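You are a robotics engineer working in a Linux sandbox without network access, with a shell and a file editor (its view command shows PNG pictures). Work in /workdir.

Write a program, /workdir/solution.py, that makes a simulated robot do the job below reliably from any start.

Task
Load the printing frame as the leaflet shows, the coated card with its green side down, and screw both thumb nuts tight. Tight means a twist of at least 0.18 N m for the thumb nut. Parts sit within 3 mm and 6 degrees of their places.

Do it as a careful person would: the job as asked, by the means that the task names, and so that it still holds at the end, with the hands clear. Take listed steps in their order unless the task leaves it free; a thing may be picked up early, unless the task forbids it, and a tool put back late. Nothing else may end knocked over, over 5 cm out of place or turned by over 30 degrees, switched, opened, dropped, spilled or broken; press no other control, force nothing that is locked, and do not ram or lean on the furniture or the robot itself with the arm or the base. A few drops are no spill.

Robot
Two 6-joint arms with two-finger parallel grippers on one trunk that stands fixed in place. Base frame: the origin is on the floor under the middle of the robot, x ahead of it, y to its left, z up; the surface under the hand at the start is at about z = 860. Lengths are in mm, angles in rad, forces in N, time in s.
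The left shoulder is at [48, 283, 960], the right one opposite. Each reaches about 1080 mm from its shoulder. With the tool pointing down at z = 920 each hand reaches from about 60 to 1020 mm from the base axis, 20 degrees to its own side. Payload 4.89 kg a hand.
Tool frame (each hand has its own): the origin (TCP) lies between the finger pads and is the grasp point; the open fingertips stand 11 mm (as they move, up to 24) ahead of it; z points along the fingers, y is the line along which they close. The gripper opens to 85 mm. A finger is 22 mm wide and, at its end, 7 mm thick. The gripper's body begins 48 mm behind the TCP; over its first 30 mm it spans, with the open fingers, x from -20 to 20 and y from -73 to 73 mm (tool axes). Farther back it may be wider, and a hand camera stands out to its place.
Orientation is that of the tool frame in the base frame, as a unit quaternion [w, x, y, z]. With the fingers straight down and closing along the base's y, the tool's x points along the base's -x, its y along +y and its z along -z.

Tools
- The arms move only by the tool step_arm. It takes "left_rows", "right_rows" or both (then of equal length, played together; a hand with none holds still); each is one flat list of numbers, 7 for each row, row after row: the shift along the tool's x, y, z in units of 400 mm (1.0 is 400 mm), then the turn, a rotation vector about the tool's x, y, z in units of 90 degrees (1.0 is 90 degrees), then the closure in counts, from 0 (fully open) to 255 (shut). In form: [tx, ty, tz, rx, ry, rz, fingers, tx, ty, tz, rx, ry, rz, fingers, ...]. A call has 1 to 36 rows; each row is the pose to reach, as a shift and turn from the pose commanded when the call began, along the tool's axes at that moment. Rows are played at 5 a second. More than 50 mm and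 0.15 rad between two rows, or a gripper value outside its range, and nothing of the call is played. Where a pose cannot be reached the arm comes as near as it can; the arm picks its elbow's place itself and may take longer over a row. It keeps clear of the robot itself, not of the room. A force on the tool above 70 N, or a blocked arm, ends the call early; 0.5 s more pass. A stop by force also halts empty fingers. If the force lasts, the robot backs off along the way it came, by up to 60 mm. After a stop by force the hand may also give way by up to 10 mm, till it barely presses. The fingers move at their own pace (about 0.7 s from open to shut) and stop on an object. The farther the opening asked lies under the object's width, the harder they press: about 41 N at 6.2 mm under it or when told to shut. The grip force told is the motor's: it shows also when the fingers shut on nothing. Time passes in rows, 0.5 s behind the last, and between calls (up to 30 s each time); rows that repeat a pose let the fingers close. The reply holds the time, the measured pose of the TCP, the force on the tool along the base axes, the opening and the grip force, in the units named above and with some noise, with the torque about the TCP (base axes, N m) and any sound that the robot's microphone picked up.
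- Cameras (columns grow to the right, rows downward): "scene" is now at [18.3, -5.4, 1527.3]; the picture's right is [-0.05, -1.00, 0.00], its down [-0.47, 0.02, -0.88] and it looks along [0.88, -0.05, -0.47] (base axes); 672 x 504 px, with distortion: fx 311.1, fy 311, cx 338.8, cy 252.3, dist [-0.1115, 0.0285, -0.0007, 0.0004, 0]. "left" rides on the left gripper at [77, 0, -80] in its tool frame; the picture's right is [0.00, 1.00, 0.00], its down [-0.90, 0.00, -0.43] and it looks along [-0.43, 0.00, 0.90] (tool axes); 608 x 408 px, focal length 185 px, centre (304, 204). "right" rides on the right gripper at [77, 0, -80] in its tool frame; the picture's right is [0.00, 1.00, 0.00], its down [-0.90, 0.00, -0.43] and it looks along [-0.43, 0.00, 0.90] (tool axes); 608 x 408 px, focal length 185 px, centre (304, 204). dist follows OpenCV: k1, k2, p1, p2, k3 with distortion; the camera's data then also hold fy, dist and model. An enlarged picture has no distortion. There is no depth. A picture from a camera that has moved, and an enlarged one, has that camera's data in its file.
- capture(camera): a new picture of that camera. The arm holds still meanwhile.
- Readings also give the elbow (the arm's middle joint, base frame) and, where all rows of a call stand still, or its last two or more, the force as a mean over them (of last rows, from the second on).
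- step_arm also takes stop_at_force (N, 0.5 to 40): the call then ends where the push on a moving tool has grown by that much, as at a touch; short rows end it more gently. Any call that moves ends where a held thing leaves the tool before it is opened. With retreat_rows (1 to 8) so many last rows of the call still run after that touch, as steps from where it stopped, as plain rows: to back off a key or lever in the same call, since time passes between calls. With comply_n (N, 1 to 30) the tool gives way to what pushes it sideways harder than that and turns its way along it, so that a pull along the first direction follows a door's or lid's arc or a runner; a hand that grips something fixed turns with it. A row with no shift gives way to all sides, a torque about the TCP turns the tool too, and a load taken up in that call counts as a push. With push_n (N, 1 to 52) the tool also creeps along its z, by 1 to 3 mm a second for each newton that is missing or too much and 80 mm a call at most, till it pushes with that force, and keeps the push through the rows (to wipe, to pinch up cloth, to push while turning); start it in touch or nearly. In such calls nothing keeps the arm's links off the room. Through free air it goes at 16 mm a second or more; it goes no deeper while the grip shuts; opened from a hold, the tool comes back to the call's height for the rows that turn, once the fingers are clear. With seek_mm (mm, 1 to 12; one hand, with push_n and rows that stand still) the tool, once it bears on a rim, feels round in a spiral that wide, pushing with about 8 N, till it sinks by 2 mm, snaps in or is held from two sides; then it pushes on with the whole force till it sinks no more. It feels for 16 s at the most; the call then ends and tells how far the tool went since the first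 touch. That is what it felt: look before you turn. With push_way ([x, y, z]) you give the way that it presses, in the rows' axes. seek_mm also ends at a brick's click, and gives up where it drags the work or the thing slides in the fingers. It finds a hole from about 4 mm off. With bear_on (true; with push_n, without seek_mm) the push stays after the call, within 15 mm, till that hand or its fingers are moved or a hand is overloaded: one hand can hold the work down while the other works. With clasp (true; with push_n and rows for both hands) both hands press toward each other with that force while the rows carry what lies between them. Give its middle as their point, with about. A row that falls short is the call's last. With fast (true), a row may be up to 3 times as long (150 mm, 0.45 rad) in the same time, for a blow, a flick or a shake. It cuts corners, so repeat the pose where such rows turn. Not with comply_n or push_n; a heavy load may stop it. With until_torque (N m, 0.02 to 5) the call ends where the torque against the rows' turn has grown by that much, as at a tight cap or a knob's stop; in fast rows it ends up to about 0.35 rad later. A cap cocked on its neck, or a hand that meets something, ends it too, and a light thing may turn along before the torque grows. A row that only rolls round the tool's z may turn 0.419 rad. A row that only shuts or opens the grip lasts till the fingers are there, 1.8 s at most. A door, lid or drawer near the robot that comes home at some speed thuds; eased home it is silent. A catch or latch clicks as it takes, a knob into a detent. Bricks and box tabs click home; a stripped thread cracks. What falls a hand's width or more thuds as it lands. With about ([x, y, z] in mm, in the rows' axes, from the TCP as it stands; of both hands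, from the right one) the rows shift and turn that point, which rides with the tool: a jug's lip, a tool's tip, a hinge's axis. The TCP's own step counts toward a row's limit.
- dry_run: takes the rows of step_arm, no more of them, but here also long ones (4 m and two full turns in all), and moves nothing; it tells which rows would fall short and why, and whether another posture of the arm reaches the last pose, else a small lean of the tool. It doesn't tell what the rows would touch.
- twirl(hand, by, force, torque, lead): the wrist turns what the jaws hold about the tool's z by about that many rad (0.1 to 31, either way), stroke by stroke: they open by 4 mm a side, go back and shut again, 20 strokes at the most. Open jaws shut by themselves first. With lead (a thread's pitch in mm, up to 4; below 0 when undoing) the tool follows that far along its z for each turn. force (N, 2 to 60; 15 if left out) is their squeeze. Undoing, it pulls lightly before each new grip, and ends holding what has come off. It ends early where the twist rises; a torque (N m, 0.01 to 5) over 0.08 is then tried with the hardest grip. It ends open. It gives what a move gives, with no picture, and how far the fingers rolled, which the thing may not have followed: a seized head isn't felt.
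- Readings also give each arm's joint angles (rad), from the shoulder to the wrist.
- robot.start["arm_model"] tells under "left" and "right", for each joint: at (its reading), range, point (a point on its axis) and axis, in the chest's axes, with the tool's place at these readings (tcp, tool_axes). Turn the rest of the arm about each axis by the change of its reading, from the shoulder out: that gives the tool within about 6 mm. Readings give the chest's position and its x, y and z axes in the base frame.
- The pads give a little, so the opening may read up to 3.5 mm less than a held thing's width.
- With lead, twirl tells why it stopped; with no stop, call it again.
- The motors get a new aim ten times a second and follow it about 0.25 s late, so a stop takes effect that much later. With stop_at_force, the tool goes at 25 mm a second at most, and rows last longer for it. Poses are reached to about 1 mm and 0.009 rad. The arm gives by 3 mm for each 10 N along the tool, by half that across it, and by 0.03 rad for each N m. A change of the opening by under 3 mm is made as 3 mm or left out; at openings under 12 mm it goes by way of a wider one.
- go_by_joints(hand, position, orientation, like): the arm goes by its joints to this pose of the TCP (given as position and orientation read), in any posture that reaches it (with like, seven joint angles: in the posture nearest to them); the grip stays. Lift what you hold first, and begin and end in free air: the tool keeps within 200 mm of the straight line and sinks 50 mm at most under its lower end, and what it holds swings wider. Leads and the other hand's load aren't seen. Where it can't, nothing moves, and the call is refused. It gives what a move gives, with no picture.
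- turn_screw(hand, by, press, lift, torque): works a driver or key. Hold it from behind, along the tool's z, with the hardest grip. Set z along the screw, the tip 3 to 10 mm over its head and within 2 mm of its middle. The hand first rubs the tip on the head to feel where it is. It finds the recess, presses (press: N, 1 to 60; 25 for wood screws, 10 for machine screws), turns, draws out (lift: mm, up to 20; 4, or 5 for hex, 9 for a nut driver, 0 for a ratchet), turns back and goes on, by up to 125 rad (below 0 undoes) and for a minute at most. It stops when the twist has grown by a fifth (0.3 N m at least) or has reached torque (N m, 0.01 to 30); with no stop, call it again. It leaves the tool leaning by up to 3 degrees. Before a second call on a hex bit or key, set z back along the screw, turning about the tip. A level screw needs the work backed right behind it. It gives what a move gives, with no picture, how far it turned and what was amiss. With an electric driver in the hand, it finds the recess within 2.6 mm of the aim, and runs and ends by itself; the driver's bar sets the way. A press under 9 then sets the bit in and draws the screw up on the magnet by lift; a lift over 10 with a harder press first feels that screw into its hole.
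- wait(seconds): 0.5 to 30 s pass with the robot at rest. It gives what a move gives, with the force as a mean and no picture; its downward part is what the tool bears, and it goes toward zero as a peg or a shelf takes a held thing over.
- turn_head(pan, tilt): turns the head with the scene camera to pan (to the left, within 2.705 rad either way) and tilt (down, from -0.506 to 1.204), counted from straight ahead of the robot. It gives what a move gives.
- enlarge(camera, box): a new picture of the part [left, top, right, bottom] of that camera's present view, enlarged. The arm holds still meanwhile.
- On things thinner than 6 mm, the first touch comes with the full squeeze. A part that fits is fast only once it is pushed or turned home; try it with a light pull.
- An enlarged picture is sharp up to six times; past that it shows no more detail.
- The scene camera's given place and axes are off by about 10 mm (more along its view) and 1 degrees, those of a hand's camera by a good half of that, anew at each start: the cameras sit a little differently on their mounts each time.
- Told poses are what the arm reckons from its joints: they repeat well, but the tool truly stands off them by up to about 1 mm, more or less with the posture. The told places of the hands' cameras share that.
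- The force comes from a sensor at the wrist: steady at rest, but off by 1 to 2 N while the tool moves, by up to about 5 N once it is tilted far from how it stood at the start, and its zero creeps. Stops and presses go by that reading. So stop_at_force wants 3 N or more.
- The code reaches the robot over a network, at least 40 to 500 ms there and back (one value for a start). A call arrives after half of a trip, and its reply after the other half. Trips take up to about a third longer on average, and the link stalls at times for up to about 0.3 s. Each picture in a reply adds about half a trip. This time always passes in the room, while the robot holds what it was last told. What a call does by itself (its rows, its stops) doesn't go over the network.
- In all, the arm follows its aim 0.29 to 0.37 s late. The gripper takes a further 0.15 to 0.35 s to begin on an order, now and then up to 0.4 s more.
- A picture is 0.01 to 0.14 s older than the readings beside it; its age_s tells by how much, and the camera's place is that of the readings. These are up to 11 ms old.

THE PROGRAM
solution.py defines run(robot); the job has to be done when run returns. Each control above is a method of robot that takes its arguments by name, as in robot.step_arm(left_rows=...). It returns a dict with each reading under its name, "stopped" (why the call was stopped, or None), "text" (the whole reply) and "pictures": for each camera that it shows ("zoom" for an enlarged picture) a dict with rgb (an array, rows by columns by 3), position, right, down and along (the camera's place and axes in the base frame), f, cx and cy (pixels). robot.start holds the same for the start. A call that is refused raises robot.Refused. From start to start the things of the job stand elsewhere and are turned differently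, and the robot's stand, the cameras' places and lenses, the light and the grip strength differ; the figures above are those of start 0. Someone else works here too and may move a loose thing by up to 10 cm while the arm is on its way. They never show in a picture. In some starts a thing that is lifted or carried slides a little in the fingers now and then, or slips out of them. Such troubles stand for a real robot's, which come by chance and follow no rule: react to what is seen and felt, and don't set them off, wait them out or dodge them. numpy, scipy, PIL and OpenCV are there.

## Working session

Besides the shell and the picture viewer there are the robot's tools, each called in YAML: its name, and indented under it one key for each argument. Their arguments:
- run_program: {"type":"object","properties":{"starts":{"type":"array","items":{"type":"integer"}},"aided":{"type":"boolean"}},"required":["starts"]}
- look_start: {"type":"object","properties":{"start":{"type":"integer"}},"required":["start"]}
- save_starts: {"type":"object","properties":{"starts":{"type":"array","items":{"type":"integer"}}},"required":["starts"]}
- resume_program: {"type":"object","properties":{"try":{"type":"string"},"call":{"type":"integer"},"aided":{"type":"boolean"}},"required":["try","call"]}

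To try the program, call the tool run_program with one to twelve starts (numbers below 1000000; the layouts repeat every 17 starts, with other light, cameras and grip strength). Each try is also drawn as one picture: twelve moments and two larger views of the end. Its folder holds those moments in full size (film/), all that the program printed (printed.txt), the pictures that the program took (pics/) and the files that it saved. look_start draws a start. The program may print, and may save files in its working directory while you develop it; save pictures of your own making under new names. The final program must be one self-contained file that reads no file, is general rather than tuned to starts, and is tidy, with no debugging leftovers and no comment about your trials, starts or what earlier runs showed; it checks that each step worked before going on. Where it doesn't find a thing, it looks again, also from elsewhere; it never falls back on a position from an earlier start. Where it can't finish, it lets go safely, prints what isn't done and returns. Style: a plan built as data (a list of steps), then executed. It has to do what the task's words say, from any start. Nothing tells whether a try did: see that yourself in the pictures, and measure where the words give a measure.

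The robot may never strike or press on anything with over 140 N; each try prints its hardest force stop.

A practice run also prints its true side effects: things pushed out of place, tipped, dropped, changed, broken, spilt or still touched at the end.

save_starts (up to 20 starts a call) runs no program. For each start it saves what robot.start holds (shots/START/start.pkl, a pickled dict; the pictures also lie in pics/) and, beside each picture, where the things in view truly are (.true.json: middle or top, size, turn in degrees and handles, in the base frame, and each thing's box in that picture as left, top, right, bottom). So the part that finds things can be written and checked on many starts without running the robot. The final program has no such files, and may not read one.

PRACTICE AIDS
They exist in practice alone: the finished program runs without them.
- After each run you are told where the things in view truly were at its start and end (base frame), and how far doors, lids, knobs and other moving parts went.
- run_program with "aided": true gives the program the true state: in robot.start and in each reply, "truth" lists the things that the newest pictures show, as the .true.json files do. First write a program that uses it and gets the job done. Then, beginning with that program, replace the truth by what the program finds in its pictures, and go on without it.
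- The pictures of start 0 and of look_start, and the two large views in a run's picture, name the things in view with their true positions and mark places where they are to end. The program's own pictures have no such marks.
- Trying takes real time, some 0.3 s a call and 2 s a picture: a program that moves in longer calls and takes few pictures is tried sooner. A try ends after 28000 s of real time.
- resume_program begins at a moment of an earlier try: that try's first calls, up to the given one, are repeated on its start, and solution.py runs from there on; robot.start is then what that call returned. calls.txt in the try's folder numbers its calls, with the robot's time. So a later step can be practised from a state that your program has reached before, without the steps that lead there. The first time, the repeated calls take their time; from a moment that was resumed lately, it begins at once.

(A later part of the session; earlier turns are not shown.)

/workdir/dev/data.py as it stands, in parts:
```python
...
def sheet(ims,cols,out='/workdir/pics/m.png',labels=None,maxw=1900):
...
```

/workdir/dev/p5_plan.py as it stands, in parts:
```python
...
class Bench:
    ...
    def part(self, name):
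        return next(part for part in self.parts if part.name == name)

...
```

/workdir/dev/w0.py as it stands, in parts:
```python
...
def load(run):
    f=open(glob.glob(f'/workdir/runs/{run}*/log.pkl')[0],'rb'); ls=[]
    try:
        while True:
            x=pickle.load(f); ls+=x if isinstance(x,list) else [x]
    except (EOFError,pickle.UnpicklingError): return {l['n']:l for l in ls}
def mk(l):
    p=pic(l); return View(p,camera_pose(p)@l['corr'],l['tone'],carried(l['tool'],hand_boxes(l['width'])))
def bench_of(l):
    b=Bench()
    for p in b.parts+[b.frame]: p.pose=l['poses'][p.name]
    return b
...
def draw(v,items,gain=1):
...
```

```bash
cd /workdir/runs; wc -l 027*/dev.txt; head -c 5000 027_start32/dev.txt
```

```text
   518 027_start10/dev.txt
   456 027_start1003/dev.txt
   552 027_start1004/dev.txt
   538 027_start1005/dev.txt
   318 027_start1008/dev.txt
   326 027_start1009/dev.txt
   550 027_start1011/dev.txt
   325 027_start1012/dev.txt
   130 027_start1016/dev.txt
   301 027_start1017/dev.txt
   287 027_start16/dev.txt
   263 027_start32/dev.txt
  4564 total
   0.0 #0 == find the frame and the parts
  28.7 #11 calibrated left coated card [-2.3 -0.4 -1.3] [ 0.2 -0.2 -0.2]
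  31.9 #14   l sees frame [824.8 -72.7 883.6] yaw -0.4 tilt 0.0 | err [-0.2 -2.7 -4.4] yaw 0 tilt 0 [0.83]
  31.9 #15   l sees glass pane [835.9 174.1 877.8] yaw -0.3 tilt 0.1 | err [ 0.9 -0.9 -1.2] yaw 0 tilt 0 [1.0]
  31.9 #16   l sees negative [729.4  59.1 878. ] yaw -0.3 tilt 0.4 | err [-0.6 -0.9 -1. ] yaw 0 tilt 0 [0.78, 0.77, 0.78, 0.74, 0.77, 0.77]
  31.9 #17   l sees coated card [729.5 174.5 879.6] yaw -0.3 tilt 178.7 | err [-0.5 -0.5  0.6] yaw 0 tilt 0 [0.99]
  31.9 #18   measure FAILED the outline of the pressure bar does not fit
  31.9 #19   measure FAILED the outline of the pressure bar does not fit
  31.9 #19   recognise first nut False 0.31
  31.9 #19   recognise second nut False 0.31
  73.0 #30 calibrated right pressure back [ 1.1  2.8 -9. ] [ 0.2  0.5 -0.5]
  75.6 #33   r sees frame [826.8 -71.  883.4] yaw 0.0 tilt 0.0 | err [ 1.8 -1.  -4.6] yaw 0 tilt 0 [0.93]
  75.6 #34   r sees felt pad [ 730.1 -336.8  880.4] yaw 0.1 tilt 0.3 | err [ 0.1 -1.8  1.4] yaw 0 tilt 0 [0.85]
  75.6 #35   r sees pressure back [ 730.9 -217.1  877.6] yaw -0.0 tilt 8.7 | err [ 0.9 -2.1 -3.4] yaw 0 tilt 0 [0.82, 0.87]
  75.6 #36   r sees pressure bar [ 841.1 -242.1  879.1] yaw -0.6 tilt 0.9 | err [ 1.1 -2.1 -0.9] yaw 0 tilt 0 [0.93]
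  75.6 #37   recognise first nut [ 893.5 -412.8  867.8] yaw -0.0 tilt 4.7 | err [ 4.7 -8.8 -7.9] yaw -89 tilt 90 0.19
  75.6 #38   recognise second nut [ 919.8 -227.8  869.3] yaw -0.1 tilt 5.1 | err [ 6.9 -3.  -6.4] yaw 0 tilt 90 0.23
  75.6 #38 >> Done: find the frame and the parts.
  75.6 #38 == lay in the glass pane
  91.7 #42   l sees glass pane [835.3 174.6 878.7] yaw -0.3 tilt 0.3 | err [ 0.3 -0.4 -0.3] yaw 0 tilt 0 [1.0, 1.0]
  91.7 #42 grip left off [ 0.  -1.  -1.9] toolz [-0.  -2.  -9.8] cam [-0.  -9.8  2. ] (4.6s)
  98.3 #44   l sees glass pane [835.3 174.6 878.6] yaw -0.3 tilt 0.0 | err [ 0.3 -0.4 -0.4] yaw 0 tilt 0 [1.0, 1.0]
 103.1 #47   feel False left [-0.  -0.5  0.5] F [ 0.1  1.1 -1.2]
 105.7 #49   grasped 56.0 18.3 short by [-0.1 -0.   0.5]
 105.7 #49   goal seat [826.8 -71.  870.9] 0 hold [-0.7  0.  18.3]
 109.0 #51   l sees glass pane [827.5 -70.6 924.6] yaw 0.3 tilt 0.1 | err [ 0.5 -0.6 -0.4] yaw 1 tilt 0 [0.99, 0.99]
 109.0 #52   l sees frame [825.4 -70.5 886.5] yaw -0.3 tilt 0.0 | err [ 0.4 -0.5 -1.5] yaw 0 tilt 0 [0.76]
 109.0 #52   goal seat [825.4 -70.5 874. ] -0 hold [-0.8 -0.1 17.9]
 111.2 #54   l sees glass pane [825.5 -70.7 896.2] yaw -0.2 tilt 0.1 | err [ 0.5 -0.7  0.2] yaw 0 tilt 0 [1.0, 1.0]
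 111.2 #55   l sees frame [825.3 -70.8 885.9] yaw -0.3 tilt 0.0 | err [ 0.3 -0.8 -2.1] yaw 0 tilt 0 [0.82]
 111.2 #55   goal seat [825.3 -70.8 873.4] -0 hold [-0.2 -0.5 17.4]
 116.8 #58   feel True left [-0.3 -0.7  7.6] F [ 0.2  0.3 -0.3]
 122.6 #63   l sees frame [825.3 -70.8 885.4] yaw -0.4 tilt 0.0 | err [ 0.3 -0.8 -2.6] yaw 0 tilt 0 [0.83]
 122.6 #64   l sees glass pane [824.9 -70.7 873.3] yaw -0.5 tilt 0.9 | err [-0.1  0.3  0.3] yaw 0 tilt 0 [1.0, 1.0]
 122.6 #64 >> Done: lay in the glass pane.
 122.6 #64 == lay in the negative
 125.8 #66   l sees negative [730.3  59.3 878.2] yaw -0.3 tilt 0.2 | err [ 0.3 -0.7 -0.8] yaw 0 tilt 0 [1.0, 1.0]
 125.8 #66 grip right off [ 0.   0.  -3.5] toolz [  0.  -0. -10.] cam [ -0.1 -10.    0. ] (5.4s)
 140.2 #69   r sees negative [730.6  59.2 878.1] yaw 0.0 tilt 0.1 | err [ 0.6 -0.8 -0.9] yaw 0 tilt 0 [0.93, 0.93]
 144.6 #71   feel False left [-0.2  0.3 -0.6] F [-0.2 -0.3  0.9]
 147.3 #73   grasped 56.0 18.0 short by [-0.4  0.2 -0.2]
 147.3 #73   goal seat [825.3 -70.8 875.4] -0 hold [ 0.2  0.  16.2]
 150.1 #75   r sees negative [826.7 -70.1 924.4] yaw -0.1 tilt 0.2 | err [ 0.7 -0.1 -0.6] yaw 0 tilt 0 [0.95, 0.95]
 150.1 #76   r sees frame [825.7 -71.5 886.4] yaw -0.2 tilt 0.0 | err [ 0.7 -1.5 -1.6] yaw 0 tilt 0 [0.82]
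 150.1 #76   goal seat [825.7 -71.5 876.4] -0 hold [ 0.2 -0.4 16.2]
 152.3 #78   r sees negative [825.6 -71.  894. ] yaw -0.5 tilt 0.3 | err [ 0.6 -1.  -1. ] yaw -1 tilt 0 [0.97, 0.97]
 152.3 #79   r sees frame [825.6 -72.7 886.4] yaw -0.0 tilt 0.0 | err [ 0.6 -2.7 -1.6] yaw 0 tilt 0 [0.7]
 152.3 #79   goal seat [825.6 -72.7 876.4] -0 hold [ 0.1 -0.6 16.3]
 158.8 #84   feel True left [-0.3  0.3 13.3] F [0.2 0.3 0.2]
 162.7 #87   feel True left [-0.1  0.3 10.1] F [-0.2  0.8  1.1]
 173.8 #93   r sees frame [825.7 -71.9 885.2] yaw -0.1 tilt 0.0 | err [ 0.7 -0.9 -1.8] yaw 0 tilt 0 [0.81]
 173.8 #94   r sees negative [825.7 -71.4 877.1] yaw -0.1 tilt 0.7 | err [ 0.7 -0.4  1.1] yaw 0 tilt 0 [0.93, 0.96]
 173.8 #94 >> Done: lay in the negative.
 173.8 #94 == lay in the coated card, green side down
 183.0 #97   l sees coated card [730.5 174.2 879.5] yaw -0.2 tilt 179.9 | err [ 0.5 -0.8  0.5] yaw 0 tilt 0 [0.99, 0.99]
 183.0 #97 grip left off [ -0.  -30.    0.9] toolz [ 0.   4.1 -9.1] cam [0.  9.1 4.1] (4.8s)
 195.5 #100   l sees coated card [730.3 174.3 879.2] yaw -0.3 tilt 179.9 | err [ 0.3 -0.7  0.2] yaw 0 til
```

```bash
cd /workdir/runs; grep -n -A60 "== lay in the felt" 027_start10/dev.txt | grep -v "sees frame" | cut -c1-170 | head -60
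```

```text
73: 233.9 #124 == lay in the felt pad
74- 238.2 #126   r sees felt pad [ 779.8 -233.2  878.3] yaw -0.2 tilt 0.2 | err [-0.2  1.8 -0.7] yaw 0 tilt 0 [1.0, 1.0]
75- 238.2 #126 grip right off [ 0.  0. -3.] toolz [ -0.  -0. -10.] cam [ 0. 10. -0.] (5.3s)
76- 245.9 #128   r sees felt pad [ 779.9 -233.1  878.3] yaw -0.1 tilt 0.1 | err [-0.1  1.9 -0.7] yaw 0 tilt 0 [1.0, 1.0]
77- 250.6 #130   feel False left [-0.3  0.1  0. ] F [-0.3 -0.2  0.8]
78- 253.2 #132   grasped 55.9 14.0 short by [ 0.   0.3 -0.3]
79- 253.2 #132   goal rest [ 773.4 -232.3  876.6] -0 hold [-0.3  0.  16.6]
80- 255.0 #134   r sees felt pad [ 774.5 -231.5  923.9] yaw -0.1 tilt 1.0 | err [ 0.5  2.5 -1.1] yaw 0 tilt 1 [0.9, 0.89]
81- 255.0 #134   goal rest [ 773.4 -232.3  876.6] -0 hold [ 0.6  0.7 16.4]
82- 257.2 #136   r sees felt pad [ 773.2 -233.8  883.8] yaw -0.0 tilt 0.7 | err [ 0.2  1.2 -1.2] yaw 0 tilt 1 [1.0, 1.0]
83- 257.2 #136   goal rest [ 773.4 -232.3  876.6] -0 hold [-0.2  0.7 16.4]
84- 261.6 #139   feel True left [-0.1 -0.4  3.4] F [0.6 0.5 0.9]
85- 268.0 #144   r sees felt pad [ 773.2 -232.9  878.2] yaw 0.1 tilt 0.2 | err [ 0.2  2.1 -0.8] yaw 0 tilt 0 [1.0, 1.0]
86- 268.0 #144 grip right off [ 0.  0. -3.] toolz [ -0.   0. -10.] cam [-0. 10.  0.] (5.5s)
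87- 275.8 #146   r sees felt pad [ 773.1 -232.7  878.5] yaw 0.0 tilt 0.2 | err [ 0.1  2.3 -0.5] yaw 0 tilt 0 [1.0, 1.0]
88- 279.8 #148   feel False left [ 0.6 -0.1 -0.5] F [0.3 0.2 0.3]
89- 282.4 #150   grasped 55.9 13.9 short by [ 0.6 -0.1 -0.6]
90- 282.4 #150   goal rest [ 773.4 -232.3  876.6] -0 hold [ 0.1  0.  16.3]
91- 284.3 #152   r sees felt pad [ 774.5 -232.2  924.1] yaw -0.6 tilt 0.5 | err [ 0.5  2.8 -0.9] yaw 0 tilt 2 [0.84, 0.84, 0.84, 0.84, 0.84]
92- 284.3 #152   goal rest [ 773.4 -232.3  876.6] -0 hold [ 0.6  1.2 16.2]
93- 286.9 #154   r sees felt pad [ 773.1 -232.8  883.8] yaw -0.1 tilt 0.5 | err [ 0.1  2.2 -1.2] yaw 0 tilt 2 [0.97, 0.97]
94- 286.9 #154   goal rest [ 773.4 -232.3  876.6] -0 hold [-0.3  0.8 15.9]
95- 290.0 #156   feel True left [-0.2 -0.1  3.7] F [0.1 0.1 1.2]
96- 296.6 #161   r sees felt pad [ 773.  -232.4  878.4] yaw 0.2 tilt 0.3 | err [ 0.   1.6 -0.6] yaw 0 tilt 0 [1.0, 1.0]
97- 296.6 #161 grip right off [ 0.  0. -3.] toolz [ -0.  -0. -10.] cam [-0. 10. -0.] (6.8s)
98- 305.8 #163   r sees felt pad [ 772.9 -232.5  878.2] yaw 0.2 tilt 0.0 | err [-0.1  1.5 -0.8] yaw 0 tilt 0 [1.0, 1.0]
99- 309.7 #165   feel False left [-0.1 -0.4 -0.4] F [-0.1  0.   0.7]
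100- 312.3 #167   grasped 55.9 13.8 short by [-0.1 -0.4 -0.6]
101- 312.3 #167   goal rest [ 773.4 -232.3  876.6] -0 hold [ 0.4  0.  16.3]
102- 314.2 #169   r sees felt pad [ 774.3 -231.7  924.5] yaw 0.1 tilt 0.7 | err [ 0.3  2.3 -0.5] yaw 0 tilt 0 [0.84, 0.84, 0.83, 0.83, 0.83]
103- 314.2 #169   goal rest [ 773.4 -232.3  876.6] -0 hold [ 1.   0.6 15.9]
104- 316.9 #171   r sees felt pad [ 773.6 -233.2  883.3] yaw 0.1 tilt 0.5 | err [ 0.6  1.8 -1.7] yaw 0 tilt 1 [1.0, 1.0]
105- 316.9 #171   goal rest [ 773.4 -232.3  876.6] -0 hold [ 0.2  1.  16.1]
106- 320.2 #173   feel True left [ 0.7 -0.2  3.3] F [-0.2  0.1  1.5]
107- 326.4 #178   r sees felt pad [ 773.6 -232.4  878.3] yaw -0.3 tilt 0.2 | err [-0.4  1.6 -0.7] yaw 0 tilt 0 [1.0, 1.0]
108- 326.4 #178 grip right off [ 0.  0. -3.] toolz [ -0.  -0. -10.] cam [ 0.1 10.  -0. ] (6.5s)
109- 335.3 #180   r sees felt pad [ 773.5 -232.4  878.3] yaw -0.4 tilt 0.1 | err [-0.5  1.6 -0.7] yaw 0 tilt 0 [1.0, 1.0]
110- 339.9 #182   feel False left [ 0.2  0.1 -0.6] F [-0.2 -0.1  1. ]
111- 342.5 #184   grasped 55.9 14.0 short by [ 0.2  0.4 -0.6]
112- 342.5 #184   goal rest [ 773.4 -232.3  876.6] -0 hold [-0.5  0.  16.3]
113- 344.3 #186   r sees felt pad [ 774.5 -231.5  924.1] yaw 0.0 tilt 0.5 | err [ 0.5  2.5 -0.9] yaw 0 tilt 1 [0.86, 0.86]
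114- 344.3 #186   goal rest [ 773.4 -232.3  876.6] -0 hold [ 0.2  0.5 15.8]
115- 346.5 #188   r sees felt pad [ 773.4 -232.9  883.8] yaw -0.0 tilt 0.4 | err [ 0.4  2.1 -1.2] yaw 0 tilt 1 [0.99, 0.99]
116- 346.5 #188   goal rest [ 773.4 -232.3  876.6] -0 hold [-0.6  0.7 16. ]
117- 350.9 #191   feel True left [-0.2  0.1  3.7] F [0.5 0.  1.4]
118- 357.3 #196   r sees felt pad [ 773.1 -232.2  878.2] yaw 0.2 tilt 0.3 | err [ 0.1  1.8 -0.8] yaw 0 tilt 0 [1.0, 1.0]
119- 357.3 #196 grip right off [ 0.  0. -3.] toolz [ -0.1   0.  -10. ] cam [-0. 10.  0.] (5.4s)
120- 365.1 #198   r sees felt pad [ 773.2 -231.8  878.3] yaw 0.1 tilt 0.3 | err [ 0.2  2.2 -0.7] yaw 0 tilt 0 [1.0, 1.0]
121- 369.6 #200   feel False left [ 0.9  0.  -0. ] F [0.5 0.1 0.7]
122- 372.2 #202   grasped 55.9 14.0 short by [ 0.8 -0.1 -0.3]
123- 372.2 #202   goal rest [ 773.4 -232.3  876.6] -0 hold [ 0.1  0.  16.6]
124- 374.0 #204   r sees felt pad [ 774.3 -232.   923.7] yaw -0.7 tilt 0.5 | err [ 0.3  3.  -1.3] yaw 0 tilt 2 [0.82, 0.82, 0.82, 0.82, 0.82]
125- 374.0 #204   goal rest [ 773.4 -232.3  876.6] -0 hold [ 0.6  0.9 16.3]
126- 376.6 #206   r sees felt pad [ 773.  -232.6  883.6] yaw 0.1 tilt 0.4 | err [ 0.   2.4 -1.4] yaw 0 tilt 2 [0.93, 0.94]
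127- 376.6 #206   goal rest [ 773.4 -232.3  876.6] -0 hold [-0.3  0.8 16.4]
128- 381.0 #209   feel True left [-0.1 -0.1  3.3] F [-0.2  0.2  0. ]
129- 385.2 #212 >> Setback: the felt pad is still not in its place.
130: 388.1 #214 == lay in the felt pad
131- 390.3 #216   r sees felt pad [ 772.8 -232.6  878.4] yaw 0.5 tilt 0.1 | err [-0.2  1.4 -0.6] yaw 1 tilt 0 [1.0, 1.0]
132- 390.3 #216 grip right off [ 0.  0. -3.] toolz [ -0.  -0. -10.] cam [-0.1 10.  -0. ] (6.8s)
```

```bash
cd /workdir/runs; tail -75 027_start1016/dev.txt | cut -c1-190 | head -50
```

```text
 200.4 #85 grip left off [ 0.  -1.  -1.9] toolz [ 0.1 -3.1 -9.5] cam [-0.1 -9.5  3.1] (9.1s)
 212.7 #87   l sees negative [780.1 109.8 877.7] yaw -0.1 tilt 0.8 | err [ 0.1 -0.2 -1.3] yaw 0 tilt 0 [1.0, 1.0]
 217.8 #89   feel False left [0.2 0.4 0.6] F [ 0.4 -0.4  0.6]
 221.0 #91   grasped 56.0 17.9 short by [ 0.3 -0.2  0.2]
 221.0 #91   goal seat [875.3 -20.8 875.6] -0 hold [-0.7  0.  17.9]
 221.0 #92 == INJECTED DROP negative row 2
 223.9 #92    stopped: the held thing left the tool (injected)
 223.9 #92 >> Setback: the left hand did not arrive: the held thing left the tool (injected).
 227.5 #94 == lay in the negative
 230.0 #96   l sees frame [875.3 -20.7 885.6] yaw -0.2 tilt 0.0 | err [ 0.3 -0.7 -1.4] yaw 0 tilt 0 [0.78]
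 230.0 #97   l sees negative [812.7  52.1 878.5] yaw -24.6 tilt 22.8 | err [ 0.7  0.1 -1.5] yaw -25 tilt 23 [0.83, 0.85]
 230.0 #97   best_grip FAILED there is no room to grip the negative
 230.0 #97   best_shove FAILED the negative is hemmed in
 230.0 #97 >> Setback: the negative is hemmed in.
 245.5 #99 == lay in the negative
 247.6 #101   l sees frame [875.7 -20.6 885.3] yaw -0.2 tilt 0.0 | err [ 0.7 -0.6 -1.7] yaw 0 tilt 0 [0.88]
 247.6 #102   l sees negative [812.9  52.2 878. ] yaw -24.6 tilt 22.0 | err [ 0.9  0.2 -2. ] yaw -25 tilt 23 [0.86, 0.85]
 247.6 #102   best_grip FAILED there is no room to grip the negative
 247.6 #102   best_shove FAILED the negative is hemmed in
 247.6 #102 >> Setback: the negative is hemmed in.
 263.2 #104 == lay in the negative
 265.4 #106   l sees frame [875.5 -20.5 885.5] yaw -0.2 tilt 0.0 | err [ 0.5 -0.5 -1.5] yaw 0 tilt 0 [0.92]
 265.4 #107   l sees negative [812.7  52.3 878.2] yaw -24.6 tilt 22.1 | err [ 0.7  0.3 -1.8] yaw -25 tilt 23 [0.86, 0.85]
 265.4 #107   best_grip FAILED there is no room to grip the negative
 265.4 #107   best_shove FAILED the negative is hemmed in
 265.4 #107 >> Setback: the negative is hemmed in.
 281.3 #109 == lay in the negative
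 283.4 #111   l sees frame [875.5 -20.5 885.4] yaw -0.2 tilt 0.0 | err [ 0.5 -0.5 -1.6] yaw 0 tilt 0 [0.94]
 283.4 #112   l sees negative [812.7  52.3 878.8] yaw -24.7 tilt 22.8 | err [ 0.7  0.3 -1.2] yaw -25 tilt 23 [0.85, 0.85]
 283.4 #112   best_grip FAILED there is no room to grip the negative
 283.4 #112   best_shove FAILED the negative is hemmed in
 283.4 #112 >> Setback: the negative is hemmed in.
 298.8 #114 == lay in the negative
 300.9 #116   l sees frame [875.5 -20.9 885.4] yaw -0.2 tilt 0.0 | err [ 0.5 -0.9 -1.6] yaw 0 tilt 0 [0.91]
 300.9 #117   l sees negative [812.7  51.9 877.9] yaw -24.6 tilt 22.0 | err [ 0.7 -0.1 -2.1] yaw -25 tilt 23 [0.86, 0.86]
 300.9 #117   best_grip FAILED there is no room to grip the negative
 300.9 #117   best_shove FAILED the negative is hemmed in
 300.9 #117 >> Setback: the negative is hemmed in.
 315.9 #119 == lay in the negative
 318.0 #121   l sees frame [875.8 -20.5 885.2] yaw -0.2 tilt 0.0 | err [ 0.8 -0.5 -1.8] yaw 0 tilt 0 [0.92]
 318.0 #122   l sees negative [812.9  52.3 878.1] yaw -24.6 tilt 22.1 | err [ 0.9  0.3 -1.9] yaw -25 tilt 23 [0.87, 0.86]
 318.0 #122   best_grip FAILED there is no room to grip the negative
 318.0 #122   best_shove FAILED the negative is hemmed in
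 318.0 #122 >> Setback: the negative is hemmed in.
 334.2 #124 == lay in the negative
 336.3 #126   l sees frame [875.5 -20.8 885.7] yaw -0.2 tilt 0.0 | err [ 0.5 -0.8 -1.3] yaw 0 tilt 0 [0.91]
 336.3 #127   l sees negative [812.7  51.9 878.9] yaw -24.7 tilt 22.7 | err [ 0.7 -0.1 -1.1] yaw -25 tilt 23 [0.81, 0.85, 0.86]
 336.3 #127   best_grip FAILED there is no room to grip the negative
 336.3 #127   best_shove FAILED the negative is hemmed in
 336.3 #127 >> Setback: the negative is hemmed in.
```

```bash
cd /workdir/dev; python w0.py 027_start1016 96 97; ls ../runs/027_start1016 ../runs/027_start1016/film | head -40; cat data.py | head -40
```

```text
../runs/027_start1016:
calls.txt
dev.txt
errs.pkl
film
film.png
log.pkl
pics
printed.txt
solution.py
states.pkl

../runs/027_start1016/film:
00_0s.png
01_20s.png
02_43s.png
03_66s.png
04_88s.png
05_115s.png
06_146s.png
07_186s.png
08_244s.png
09_297s.png
10_371s.png
11_430s.png
import pickle,glob,cv2,numpy as np
def logs(pattern='runs/01[45]_start*/log.pkl'):
    out={}
    for f in sorted(glob.glob('/workdir/'+pattern)):
        out[int(f.split('start')[1].split('/')[0])]=pickle.load(open(f,'rb'))
    return out
def pic(l):
    p=dict(l['pic']); p['rgb']=cv2.imdecode(p['rgb'],1); return p
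def sheet(ims,cols,out='/workdir/pics/m.png',labels=None,maxw=1900):
    h=max(i.shape[0] for i in ims); w=max(i.shape[1] for i in ims); rows=-(-len(ims)//cols)
    M=np.zeros((rows*h,cols*w,3),np.uint8)
    for k,i in enumerate(ims):
        i=np.ascontiguousarray(i if i.ndim==3 else np.dstack([i]*3)).astype(np.uint8)
        if labels: cv2.putText(i,str(labels[k]),(3,14),0,.5,(255,255,0),1,16)
        M[k//cols*h:k//cols*h+i.shape[0],k%cols*w:k%cols*w+i.shape[1]]=i
    if M.shape[1]>maxw: M=cv2.resize(M,(maxw,int(M.shape[0]*maxw/M.shape[1])),interpolation=cv2.INTER_AREA)
    cv2.imwrite(out,M[...,::-1])
```

View /workdir/pics/m.png

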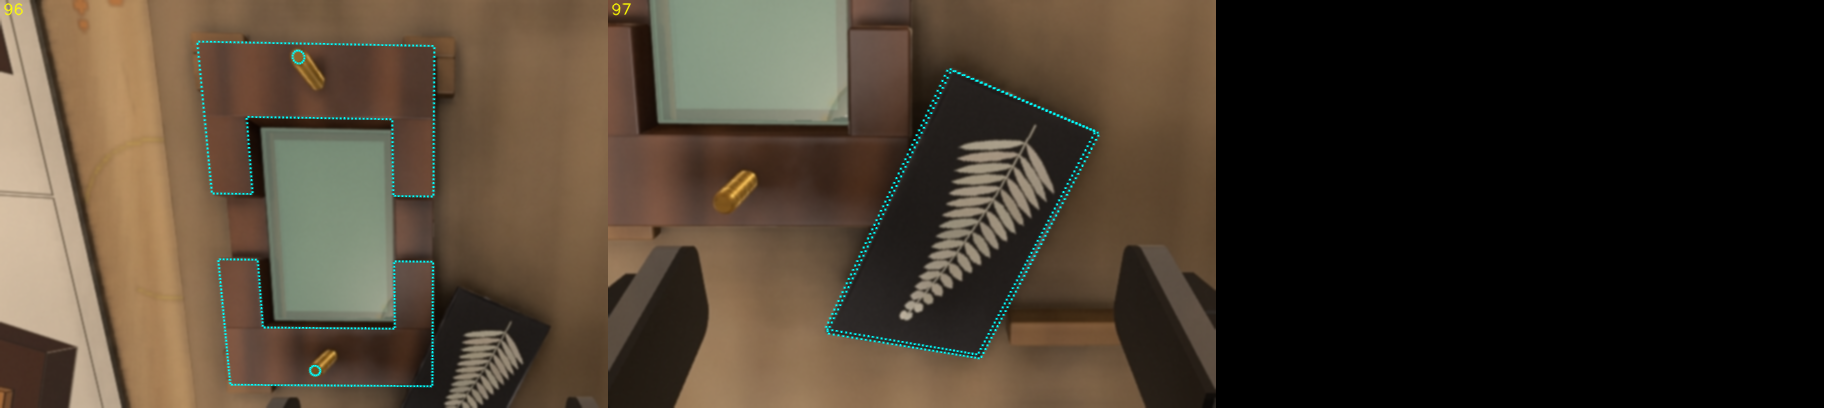

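```bash
cd /workdir/runs; awk '/== lay in the pressure back/{f=1} f' 027_start1003/dev.txt | grep -v "sees frame" | cut -c1-165 | head -48
```

```text
 483.4 #239 == lay in the pressure back
 487.1 #241   r sees pressure back [ 782.3 -164.   881.1] yaw -0.1 tilt 0.2 | err [1.3 1.  0.1] yaw 0 tilt 0 [0.87, 0.87]
 487.1 #241 grip right off [ 0.   0.  -0.4] toolz [ 0.   2.1 -9.8] cam [0.  9.8 2.1] (1.8s)
 491.4 #243   r sees pressure back [ 782.1 -164.   881.3] yaw -0.0 tilt 0.2 | err [1.1 1.  0.3] yaw 0 tilt 0 [0.83, 0.83, 0.83, 0.83, 0.83, 0.83, 0.83]
 497.1 #245   feel False left [ 0.5 -0.1  0. ] F [-0.5  0.3  0.8]
 500.0 #247   grasped 56.0 19.3 short by [ 0.6  0.4 -0.1]
 500.0 #247   goal seat [877.4 -18.9 885.7] -0 hold [-0.3  0.  19.3]
 500.0 #248 == INJECTED DROP pressure back row 3
 502.1 #248    stopped: the held thing left the tool (injected)
 502.1 #248 >> Setback: the right hand did not arrive: the held thing left the tool (injected).
 505.3 #250 == lay in the pressure back
 507.2 #253   measure FAILED the pressure back is not where it was
 507.2 #253 >> Looking again: the pressure back is not where it was.
 507.2 #253 search pressure back
 510.1 #256   r sees pressure back [ 812.3 -122.9  884. ] yaw -0.2 tilt 8.2 | err [1.3 1.1 0. ] yaw 0 tilt 8 [0.82, 1.0]
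 516.7 #258   r sees pressure back [ 812.1 -123.   884.7] yaw -0.1 tilt 7.9 | err [1.1 1.  0.7] yaw 0 tilt 8 [0.71, 1.0]
 516.7 #258 grip right off [ 0.   0.  -0.4] toolz [-0.1  3.4 -9.4] cam [0.  9.4 3.4] (2.0s)
 524.1 #260   r sees pressure back [ 812.4 -123.2  884.4] yaw -0.1 tilt 7.9 | err [1.4 0.8 0.4] yaw 0 tilt 8 [1.0, 1.0]
 529.2 #262   feel False left [-0.5  0.  -0.6] F [0.1 0.4 1.3]
 531.9 #264   grasped 56.0 18.7 short by [-0.7 -0.2 -0.7]
 531.9 #264   goal seat [877.9 -18.9 885.4] -0 hold [ 0.5  0.  18.9]
 534.6 #266   r sees pressure back [879.7 -19.1 924.4] yaw -0.3 tilt 0.1 | err [ 1.7 -0.1  0.4] yaw 0 tilt 1 [0.81, 1.0]
 534.6 #267   goal seat [877.4 -19.6 885.4] -0 hold [ 0.5  1.2 18.2]
 537.4 #269   r sees pressure back [877.6 -18.9 895.4] yaw -0.2 tilt 0.3 | err [1.6 0.1 0.4] yaw 0 tilt 1 [0.95, 1.0]
 537.4 #270   goal seat [877.2 -19.3 885.6] -1 hold [ 0.6  1.2 17.4]
 545.6 #275   feel True left [ 0.1 -0.2  3. ] F [-0.5  0.4  1. ]
 552.0 #281   r sees pressure back [877.8 -17.  887.4] yaw -0.3 tilt 2.2 | err [1.8 3.  1.4] yaw -1 tilt 0 [0.92, 0.86]
 552.0 #281 grip right off [0.  0.  0.1] toolz [ 0.1  2.7 -9.6] cam [0.  9.6 2.7] (0.5s)
 555.6 #284   r sees pressure back [877.6 -17.4 887.4] yaw -0.3 tilt 2.2 | err [1.6 2.6 1.4] yaw -1 tilt 0 [0.95, 0.94]
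 560.7 #286   feel False left [-0.3 -0.2  0.3] F [-0.5  0.4  1. ]
 563.4 #288   grasped 56.0 18.2 short by [-0.3  0.7  0.2]
 563.4 #288   goal seat [877.5 -19.4 884.9] 0 hold [-0.6  0.  20. ]
 565.3 #290   r sees pressure back [878.9 -18.6 924. ] yaw 0.7 tilt 0.6 | err [1.9 3.4 2. ] yaw 0 tilt 2 [0.84, 0.85, 0.85, 0.85, 0.85]
 565.3 #291   goal seat [877.4 -19.5 885.8] -0 hold [ 1.   1.2 20.1]
 568.5 #293   r sees pressure back [877.8 -19.6 894.7] yaw -0.2 tilt 0.7 | err [1.8 2.4 1.7] yaw -1 tilt 3 [0.96, 0.89]
 568.5 #294   goal seat [877.7 -19.  885.4] -0 hold [ 0.7  1.3 20.4]
 575.2 #298   feel True left [0.2 0.2 5.9] F [-0.2  0.3  2. ]
 583.6 #304   feel True left [ 0.2 -0.4  8.1] F [-0.8  0.5  1.4]
 588.7 #308   feel True left [-0.3 -0.1  8.1] F [-0.2  0.5  1.8]
 596.3 #314   feel True left [-0.1  0.3  7.7] F [0.4 0.9 1.2]
 603.9 #320   feel True left [0.3 0.4 8. ] F [0.9 0.6 0.9]
 609.0 #324   feel True left [0.  0.  7.9] F [-0.1  0.   1. ]
 614.1 #328   feel True left [ 0.3 -0.1  7.9] F [-1.1  0.   1.4]
 621.8 #334   feel True left [-0.2  0.1  9.2] F [-1.2 -0.1  2. ]
 626.8 #338   feel True left [0.  0.  7.6] F [-0.1  0.6  1.7]
 634.8 #344   feel True left [-0.1 -0.5  5.8] F [0.  0.5 1.5]
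 642.4 #350   feel True left [ 0.1 -0.1  8.3] F [2.4 1.1 2.4]
 650.1 #356   feel True left [0.5 0.  8.3] F [3.3 1.3 0.7]
```

```bash
cd /workdir/runs; awk '/== set the first nut/{f=1} f' 027_start1003/dev.txt | grep -v "sees frame" | cut -c1-185 | head -75
```

```text
 969.8 #572 == set the first nut on a stud
 981.0 #577   r studied first nut [ 726.1 -330.2  878.6] yaw -0.2 tilt 1.2 | err [1.1 0.8 0.8] yaw -89 tilt 0 [0.13, 0.13, 0.13, 0.13, 0.13, 0.13, 0.13, 0.41, 0.41, 0.41, 0.41, 0.41, 0.
 981.0 #577 grip right off [-0.  -1.9 -5.2] toolz [-0.1 -3.2 -9.5] cam [ 0.  -9.5  3.2] (1.6s)
 987.6 #579   r sees first nut [ 726.  -329.7  878.8] yaw -0.2 tilt 1.7 | err [0.9 1.3 1. ] yaw -89 tilt 0 [0.13]
 993.0 #581   feel False left [-0.6 -0.   0. ] F [-0.5  0.   1.1]
 995.9 #583   grasped 25.9 26.3 short by [-0.4  0.8 -0.4]
 995.9 #583   goal seat [877.9 -75.1 908.3] 180 hold [ 0.8  0.  18.4]
 995.9 #584 == INJECTED DROP first nut row 8
 997.7 #584    stopped: the held thing left the tool (injected)
 997.7 #584 >> Setback: the right hand did not arrive: the held thing left the tool (injected).
1000.8 #586 == set the first nut on a stud
1010.5 #590   sight_nut FAILED a nut is not where it was
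1010.5 #590   study_nut FAILED a nut is not where it was
1010.5 #590 >> Looking again: a nut is not where it was.
1010.5 #590 search first nut
1012.8 #593   recognise first nut [ 681.6 -324.6  869.3] yaw -15.6 tilt 5.8 | err [ 1.8  2.6 -0.5] yaw 76 tilt 180 0.11
1024.7 #598   r studied first nut [ 680.9 -326.7  864.6] yaw -180.0 tilt 178.2 | err [1.  0.3 0.3] yaw 76 tilt 180 [0.21, 0.21, 0.21, 0.21, 0.21, 0.21, 0.21, 0.21, 0.39, 0.39, 0.39, 0.3
1024.7 #598   best_grip FAILED there is no room to grip the first nut
1024.7 #598 shove first nut right [-9. -0.  0.] pressing [ 680.9 -331.1  898.3] (0.7s)
1045.7 #601   feel True left [-0.1  0.6  7.7] F [-0.9 -0.5  1.5]
1057.6 #608   r studied first nut [ 673.8 -326.9  864.4] yaw -90.0 tilt 178.8 | err [-6.2  0.1  0.2] yaw 76 tilt 180 [0.19, 0.19, 0.19, 0.19, 0.19, 0.19, 0.19, 0.42, 0.42, 0.42, 0.42, 0
1057.6 #608   best_grip FAILED there is no room to grip the first nut
1057.6 #608 shove first nut right [ -0. -15.   0.]  [ 675.1 -295.9  885.3] (0.1s)
1073.6 #610   feel False left [-0.1 -0.1  0.6] F [-0.1  0.1  3.1]
1074.9 #611   feel True left [-0.4 14.6  0. ] F [-0.1 -0.3  1.2]
1088.2 #617   r studied first nut [ 673.6 -327.   864.5] yaw -90.1 tilt 178.9 | err [-6.4 -0.   0.2] yaw 76 tilt 180 [0.16, 0.16, 0.16, 0.16, 0.16, 0.16, 0.16, 0.42, 0.42, 0.42, 0.42, 0
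1088.2 #617   best_grip FAILED there is no room to grip the first nut
1088.2 #617 shove first nut right [ -0. -15.   0.]  [ 674.9 -296.   885.3] (0.1s)
1106.1 #619   feel False left [ 0.2 -0.3  0.6] F [-0.2  0.4  2. ]
1108.2 #620   feel True left [0.1 0.4 0. ] F [-0.6  0.4  1.6]
1121.3 #626   r studied first nut [ 674.5 -334.3  864.6] yaw 90.7 tilt 178.6 | err [1.6 0.7 0.4] yaw 75 tilt 180 [0.14, 0.14, 0.14, 0.14, 0.14, 0.14, 0.14, 0.42, 0.42, 0.42, 0.42, 0.42,
1121.3 #626   best_grip FAILED there is no room to grip the first nut
1121.3 #626 shove first nut right [-0.2 15.   0. ]  [ 676.2 -365.3  885.3] (0.1s)
1138.8 #628   feel False left [-0.  -0.3  0.5] F [-1.9  0.5  4.2]
1140.0 #629   feel True left [  0.1 -14.6   0. ] F [-0.6  1.   2.1]
1153.3 #635   r studied first nut [ 674.3 -334.3  864.5] yaw 179.3 tilt 178.8 | err [1.4 0.7 0.3] yaw 75 tilt 180 [0.16, 0.16, 0.16, 0.16, 0.16, 0.16, 0.16, 0.16, 0.42, 0.42, 0.42, 0.42
1153.3 #635   best_grip FAILED there is no room to grip the first nut
1153.3 #635 shove first nut right [-15.    0.2   0. ]  [ 701.  -331.5  885.3] (0.5s)
1172.0 #637   feel True left [0.4 0.5 4.1] F [-0.2 -0.2  3.1]
1173.8 #638   feel False left [0.1 0.1 0.1] F [-0.1 -0.4 -0.8]
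1175.5 #639 >> Setback: the first nut is still not in its place.
1178.6 #641 == set the first nut on a stud
1190.1 #646   r studied first nut [ 661.  -334.   864.5] yaw -90.1 tilt 178.7 | err [-12.    0.9   0.3] yaw 75 tilt 180 [0.16, 0.16, 0.16, 0.16, 0.16, 0.16, 0.16, 0.42, 0.42, 0.42, 0.42
1190.1 #646   best_grip FAILED there is no room to grip the first nut
1190.1 #646 shove first nut right [15. -0.  0.]  [ 630.  -326.6  885.3] (0.1s)
1210.7 #649   feel True left [-0.1  0.2  0.7] F [-0.5  0.4  0.8]
1212.6 #650   feel True left [-0.9 -0.5  0.4] F [-0.5 -0.1  0.7]
1228.6 #657   r studied first nut [ 666.7 -336.8  864.3] yaw 90.5 tilt 178.8 | err [0.7 0.1 0.1] yaw 74 tilt 180 [0.17, 0.17, 0.17, 0.17, 0.17, 0.17, 0.17, 0.17, 0.32, 0.32, 0.32, 0.39,
1228.6 #657   best_grip FAILED there is no room to grip the first nut
1228.6 #657 shove first nut right [-0.1 15.   0. ]  [ 668.3 -367.8  885.3] (0.1s)
1244.5 #659   feel False left [-0.7 -0.   0.5] F [-0.9  0.3  1.7]
1246.4 #660   feel False left [ 0.4 -0.4  0.1] F [-0.6  0.1  2.3]
1259.8 #666   r studied first nut [ 667.4 -328.5  864.6] yaw 89.5 tilt 179.0 | err [1.4 0.4 0.3] yaw 75 tilt 180 [0.16, 0.16, 0.16, 0.16, 0.16, 0.16, 0.16, 0.42, 0.42, 0.42, 0.42, 0.42,
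1259.8 #666   best_grip FAILED there is no room to grip the first nut
1259.8 #666 shove first nut right [ 0.1 15.   0. ]  [ 668.4 -359.5  885.3] (0.1s)
1277.5 #668   feel True left [-0.5  0.4  0.7] F [-1.2  1.2  1.5]
1279.3 #669   feel False left [ 0.8 -0.2 -0.1] F [-0.1  0.   1.3]
1304.3 #679   r studied first nut [ 668.3 -319.7  864.7] yaw -90.3 tilt 179.3 | err [1.3 0.3 0.5] yaw 75 tilt 180 [0.33, 0.33, 0.33, 0.33, 0.33, 0.33, 0.33, 0.39, 0.39, 0.39, 0.39, 0.39
1304.3 #679   best_grip FAILED there is no room to grip the first nut
1304.3 #679 shove first nut right [ -0.1 -15.    0. ]  [ 669.8 -288.7  885.3] (0.1s)
1326.2 #681   feel True left [ 0.3 -0.1  0.6] F [-0.7  0.7  1.6]
1328.0 #682   feel False left [ 0.3  0.4 -0.3] F [-0.4  1.3  1. ]
1341.4 #688   r studied first nut [ 669.1 -326.7  864.4] yaw 90.5 tilt 179.0 | err [1.1 0.3 0.1] yaw 74 tilt 180 [0.17, 0.17, 0.17, 0.17, 0.17, 0.17, 0.17, 0.42, 0.42, 0.42, 0.42, 0.42,
1341.4 #688   best_grip FAILED there is no room to grip the first nut
1341.4 #688 shove first nut right [-0.1 15.   0. ]  [ 670.7 -357.7  885.3] (0.1s)
1361.2 #690   feel False left [-0.3  0.1  0.7] F [0.1 1.1 3.4]
1362.5 #691   feel True left [  0.  -13.1  -0.1] F [-0.6  1.5  1.4]
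1364.3 #692 >> Setback: the first nut is still not in its place.
1367.4 #694 == set the first nut on a stud
1378.6 #699   r studied first nut [ 669.1 -326.6  864.2] yaw 179.3 tilt 179.0 | err [ 1.1  0.4 -0. ] yaw 74 tilt 180 [0.15, 0.15, 0.15, 0.15, 0.15, 0.15, 0.15, 0.15, 0.41, 0.41, 0.41, 0
1378.6 #699   best_grip FAILED there is no room to grip the first nut
1378.6 #699 shove first nut right [-15.    0.2   0. ]  [ 695.8 -323.8  885.3] (0.5s)
1398.7 #701   feel True left [0.6 0.1 4.2] F [-0.1 -0.1  2.6]
1400.7 #702   feel False left [ 0.1 -0.3  0.2] F [-0.1  0.1  0.3]
1413.7 #708   r studied first nut [ 657.  -326.4  864.4] yaw 180.0 tilt 179.0 | err [1.1 0.5 0.2] yaw 74 tilt 180 [0.16, 0.16, 0.16, 0.16, 0.16, 0.16, 0.16, 0.41, 0.41, 0.41, 0.41, 0.41
```

```bash
cd /workdir/dev; python - <<'E'
from w0 import *
L=load('027_start1003'); keys=sorted(L); ims=[]
for n in (269,281,293):
    l=L[n]; b=bench_of(l); p=b.part('pressure back'); nxt=L[keys[keys.index(n)+1]]['poses']['pressure back']
    v=mk(l); ims+= [draw(v,[],1.3)]
for n in (269,281,293):
    l=L[n]; b=bench_of(l); p=b.part('pressure back'); nxt=L[keys[keys.index(n)+1]]['poses']['pressure back']
    v=mk(l); ims+= [draw(v,[(p,nxt)],1.3)]
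sheet(ims,3)
E
awk '/== lay in the pressure back/{f=1} f' ../runs/027_start1003/dev.txt | grep -v "sees frame" | cut -c1-165 | sed -n 49,110p | grep -v "feel True"
```

```text
 671.7 #373 >> Setback: the pressure back does not go into its place.
 676.3 #376 == lay in the pressure back
 678.4 #379   r sees pressure back [879.3 -19.3 891.4] yaw -1.5 tilt 4.1 | err [1.3 3.7 2.4] yaw -1 tilt 0 [0.84, 0.88]
 678.4 #379 grip right off [0.  0.  0.1] toolz [-0.1  2.4 -9.7] cam [0.3 9.7 2.4] (0.4s)
 682.0 #382   r sees pressure back [879.5 -22.2 889.5] yaw -0.8 tilt 0.4 | err [1.5 0.8 0.5] yaw -1 tilt 0 [0.86, 0.84]
 682.0 #382 grip right off [ 0.   0.  -0.4] toolz [ 0.1  2.1 -9.8] cam [0.1 9.8 2.1] (0.3s)
 689.8 #385   feel False left [-0.1  0.3  0.7] F [-0.1  0.5  0.7]
 692.8 #387   grasped 56.0 18.9 short by [-0.2  0.7  0.2]
 692.8 #387   goal seat [877.  -19.6 884.7] -1 hold [-0.8  0.  19.6]
 694.4 #388    stopped: stopped in row 5 (right hand): the held thing left the tool; the commanded pose is now the
 694.4 #388 >> Setback: the right hand did not arrive: stopped in row 5 (right hand): the held thing left the tool; the commanded pose is now the measured one.
 697.5 #390 == lay in the pressure back
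 699.8 #393   r sees pressure back [879.1 -19.5 887.6] yaw -1.4 tilt 2.7 | err [1.1 0.5 0.6] yaw -1 tilt 3 [0.85, 0.85]
 699.8 #393 grip right off [ 0.   1.  -0.4] toolz [ 0.5  2.1 -9.8] cam [0.1 9.8 2.1] (0.8s)
 703.6 #396   r sees pressure back [879.  -19.5 887.7] yaw -1.3 tilt 2.7 | err [1.  0.5 0.7] yaw -1 tilt 3 [0.87, 0.86]
 709.4 #398   feel False left [-0.6 -0.1  0.1] F [0.4 0.4 1.1]
 712.1 #400   grasped 56.0 19.3 short by [-0.4  0.4  0.1]
 712.1 #400   goal seat [877.  -19.3 884.7] -1 hold [-1.4  0.  19.3]
 714.0 #402   r sees pressure back [878.2 -19.8 923.5] yaw -0.4 tilt 0.1 | err [1.2 0.2 0.5] yaw 0 tilt 1 [0.78, 1.0]
 714.0 #403   goal seat [877.4 -19.6 885.6] -1 hold [-1.4  0.9 18.9]
 716.9 #405   r sees pressure back [877.2 -19.9 895. ] yaw -0.4 tilt 0.1 | err [1.2 0.1 1. ] yaw 0 tilt 1 [1.0, 1.0]
 716.9 #406   goal seat [877.3 -19.8 885.3] -1 hold [-1.8  1.  18.8]
 730.9 #416   r sees pressure back [877.3 -17.5 888. ] yaw -0.9 tilt 3.2 | err [1.3 3.5 2. ] yaw -1 tilt 0 [0.93, 0.85]
 730.9 #416 grip right off [0.  0.  0.1] toolz [-0.1  2.6 -9.7] cam [0.2 9.7 2.6] (0.5s)
 734.7 #419   r sees pressure back [877.2 -17.5 887.6] yaw -0.8 tilt 3.4 | err [1.2 3.5 1.6] yaw -1 tilt 0 [0.86, 0.94]
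 740.6 #421   feel False left [ 0.3 -0.2  0.1] F [0.2 0.1 1.1]
 743.3 #423   grasped 56.0 19.3 short by [ 0.1 -0.6 -0.3]
 743.3 #423   goal seat [877.1 -19.4 884.5] -1 hold [ 0.7  0.  19.9]
 745.3 #425   r sees pressure back [878.3 -18.8 923.3] yaw -0.2 tilt 1.0 | err [1.3 2.2 1.3] yaw -1 tilt 3 [0.83, 0.85, 0.83, 0.83, 0.84]
 745.3 #426   goal seat [877.6 -19.9 885.9] -1 hold [ 0.4  1.2 20.5]
 748.6 #428   r sees pressure back [877.5 -23.  895.2] yaw -0.5 tilt 2.6 | err [ 1.5 -0.   0.2] yaw -1 tilt 2 [0.95, 0.82]
 748.6 #429   goal seat [877.3 -19.4 885.7] -1 hold [-2.2  0.8 20.7]
 761.2 #438   r sees pressure back [877.6 -17.6 887. ] yaw -0.5 tilt 1.8 | err [1.6 1.4 1. ] yaw -1 tilt 0 [0.94, 0.87]
 761.2 #438 grip right off [0.  0.  0.1] toolz [ 0.1  2.8 -9.6] cam [0.1 9.6 2.8] (0.6s)
 765.0 #441   r sees pressure back [877.4 -17.5 887. ] yaw -0.6 tilt 1.9 | err [1.4 1.5 1. ] yaw -1 tilt 0 [0.96, 0.97]
 770.8 #443   feel False left [0.3 0.1 0.2] F [-0.4 -0.1  0.6]
 773.8 #445   grasped 56.0 18.9 short by [ 0.1  0.6 -0.7]
 773.8 #445   goal seat [877.4 -19.4 884.4] -0 hold [-0.2  0.  19.2]
 775.6 #447   r sees pressure back [878.2 -21.3 923.8] yaw -0.3 tilt 2.2 | err [1.2 0.7 0.8] yaw 0 tilt 2 [0.95, 0.95]
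 775.6 #448   goal seat [878.1 -19.5 885.6] -0 hold [-1.7  1.  20.1]
 778.5 #450   r sees pressure back [878.6 -19.5 895.4] yaw 0.3 tilt 0.4 | err [1.6 0.5 0.4] yaw 0 tilt 0 [0.88, 0.88]
 778.5 #451   goal seat [877.8 -19.2 885.6] -0 hold [-2.4  1.1 20. ]
 783.0 #453   feel False left [-0.4 -0.5  1.6] F [-1.1 -0.2  3.3]
 789.6 #459   r sees pressure back [877.3 -17.5 887.4] yaw -0.5 tilt 2.1 | err [1.3 2.5 1.4] yaw 0 tilt 0 [0.92, 0.83]
 789.6 #459 grip right off [0.  0.  0.1] toolz [-0.   2.7 -9.6] cam [0.1 9.6 2.7] (0.3s)
 793.0 #462   r sees pressure back [877.4 -19.  886.3] yaw -0.3 tilt 0.1 | err [1.4 1.  0.3] yaw 0 tilt 0 [0.92, 1.0]
 798.9 #464   feel False left [ 0.  -0.6  0.4] F [-0.4  0.3  1. ]
 801.6 #466   grasped 56.0 18.8 short by [ 0.  -0.2 -0. ]
 801.6 #466   goal seat [877.9 -19.6 884.7] 0 hold [ 0.1  0.  20. ]
 803.4 #468   r sees pressure back [879.5 -19.5 923.3] yaw 0.1 tilt 0.2 | err [1.5 0.5 0.3] yaw 0 tilt 0 [0.92, 1.0]
 803.4 #469   goal seat [877.6 -19.  884.9] -0 hold [ 0.7  0.9 20.3]
 806.3 #471   r sees pressure back [877.5 -18.4 894.9] yaw -0.3 tilt 0.4 | err [1.5 0.6 0.9] yaw 0 tilt 0 [1.0, 1.0]
 806.3 #472   goal seat [877.7 -19.6 885.1] -0 hold [ 0.4  1.2 20.3]
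 817.3 #480   r sees pressure back [877.8 -17.  887.7] yaw -0.3 tilt 2.4 | err [0.8 3.  1.7] yaw 0 tilt 0 [0.95, 0.88]
 817.3 #480 grip right off [0.  0.  0.1] toolz [-0.1  2.7 -9.6] cam [0.1 9.6 2.7] (0.4s)
```

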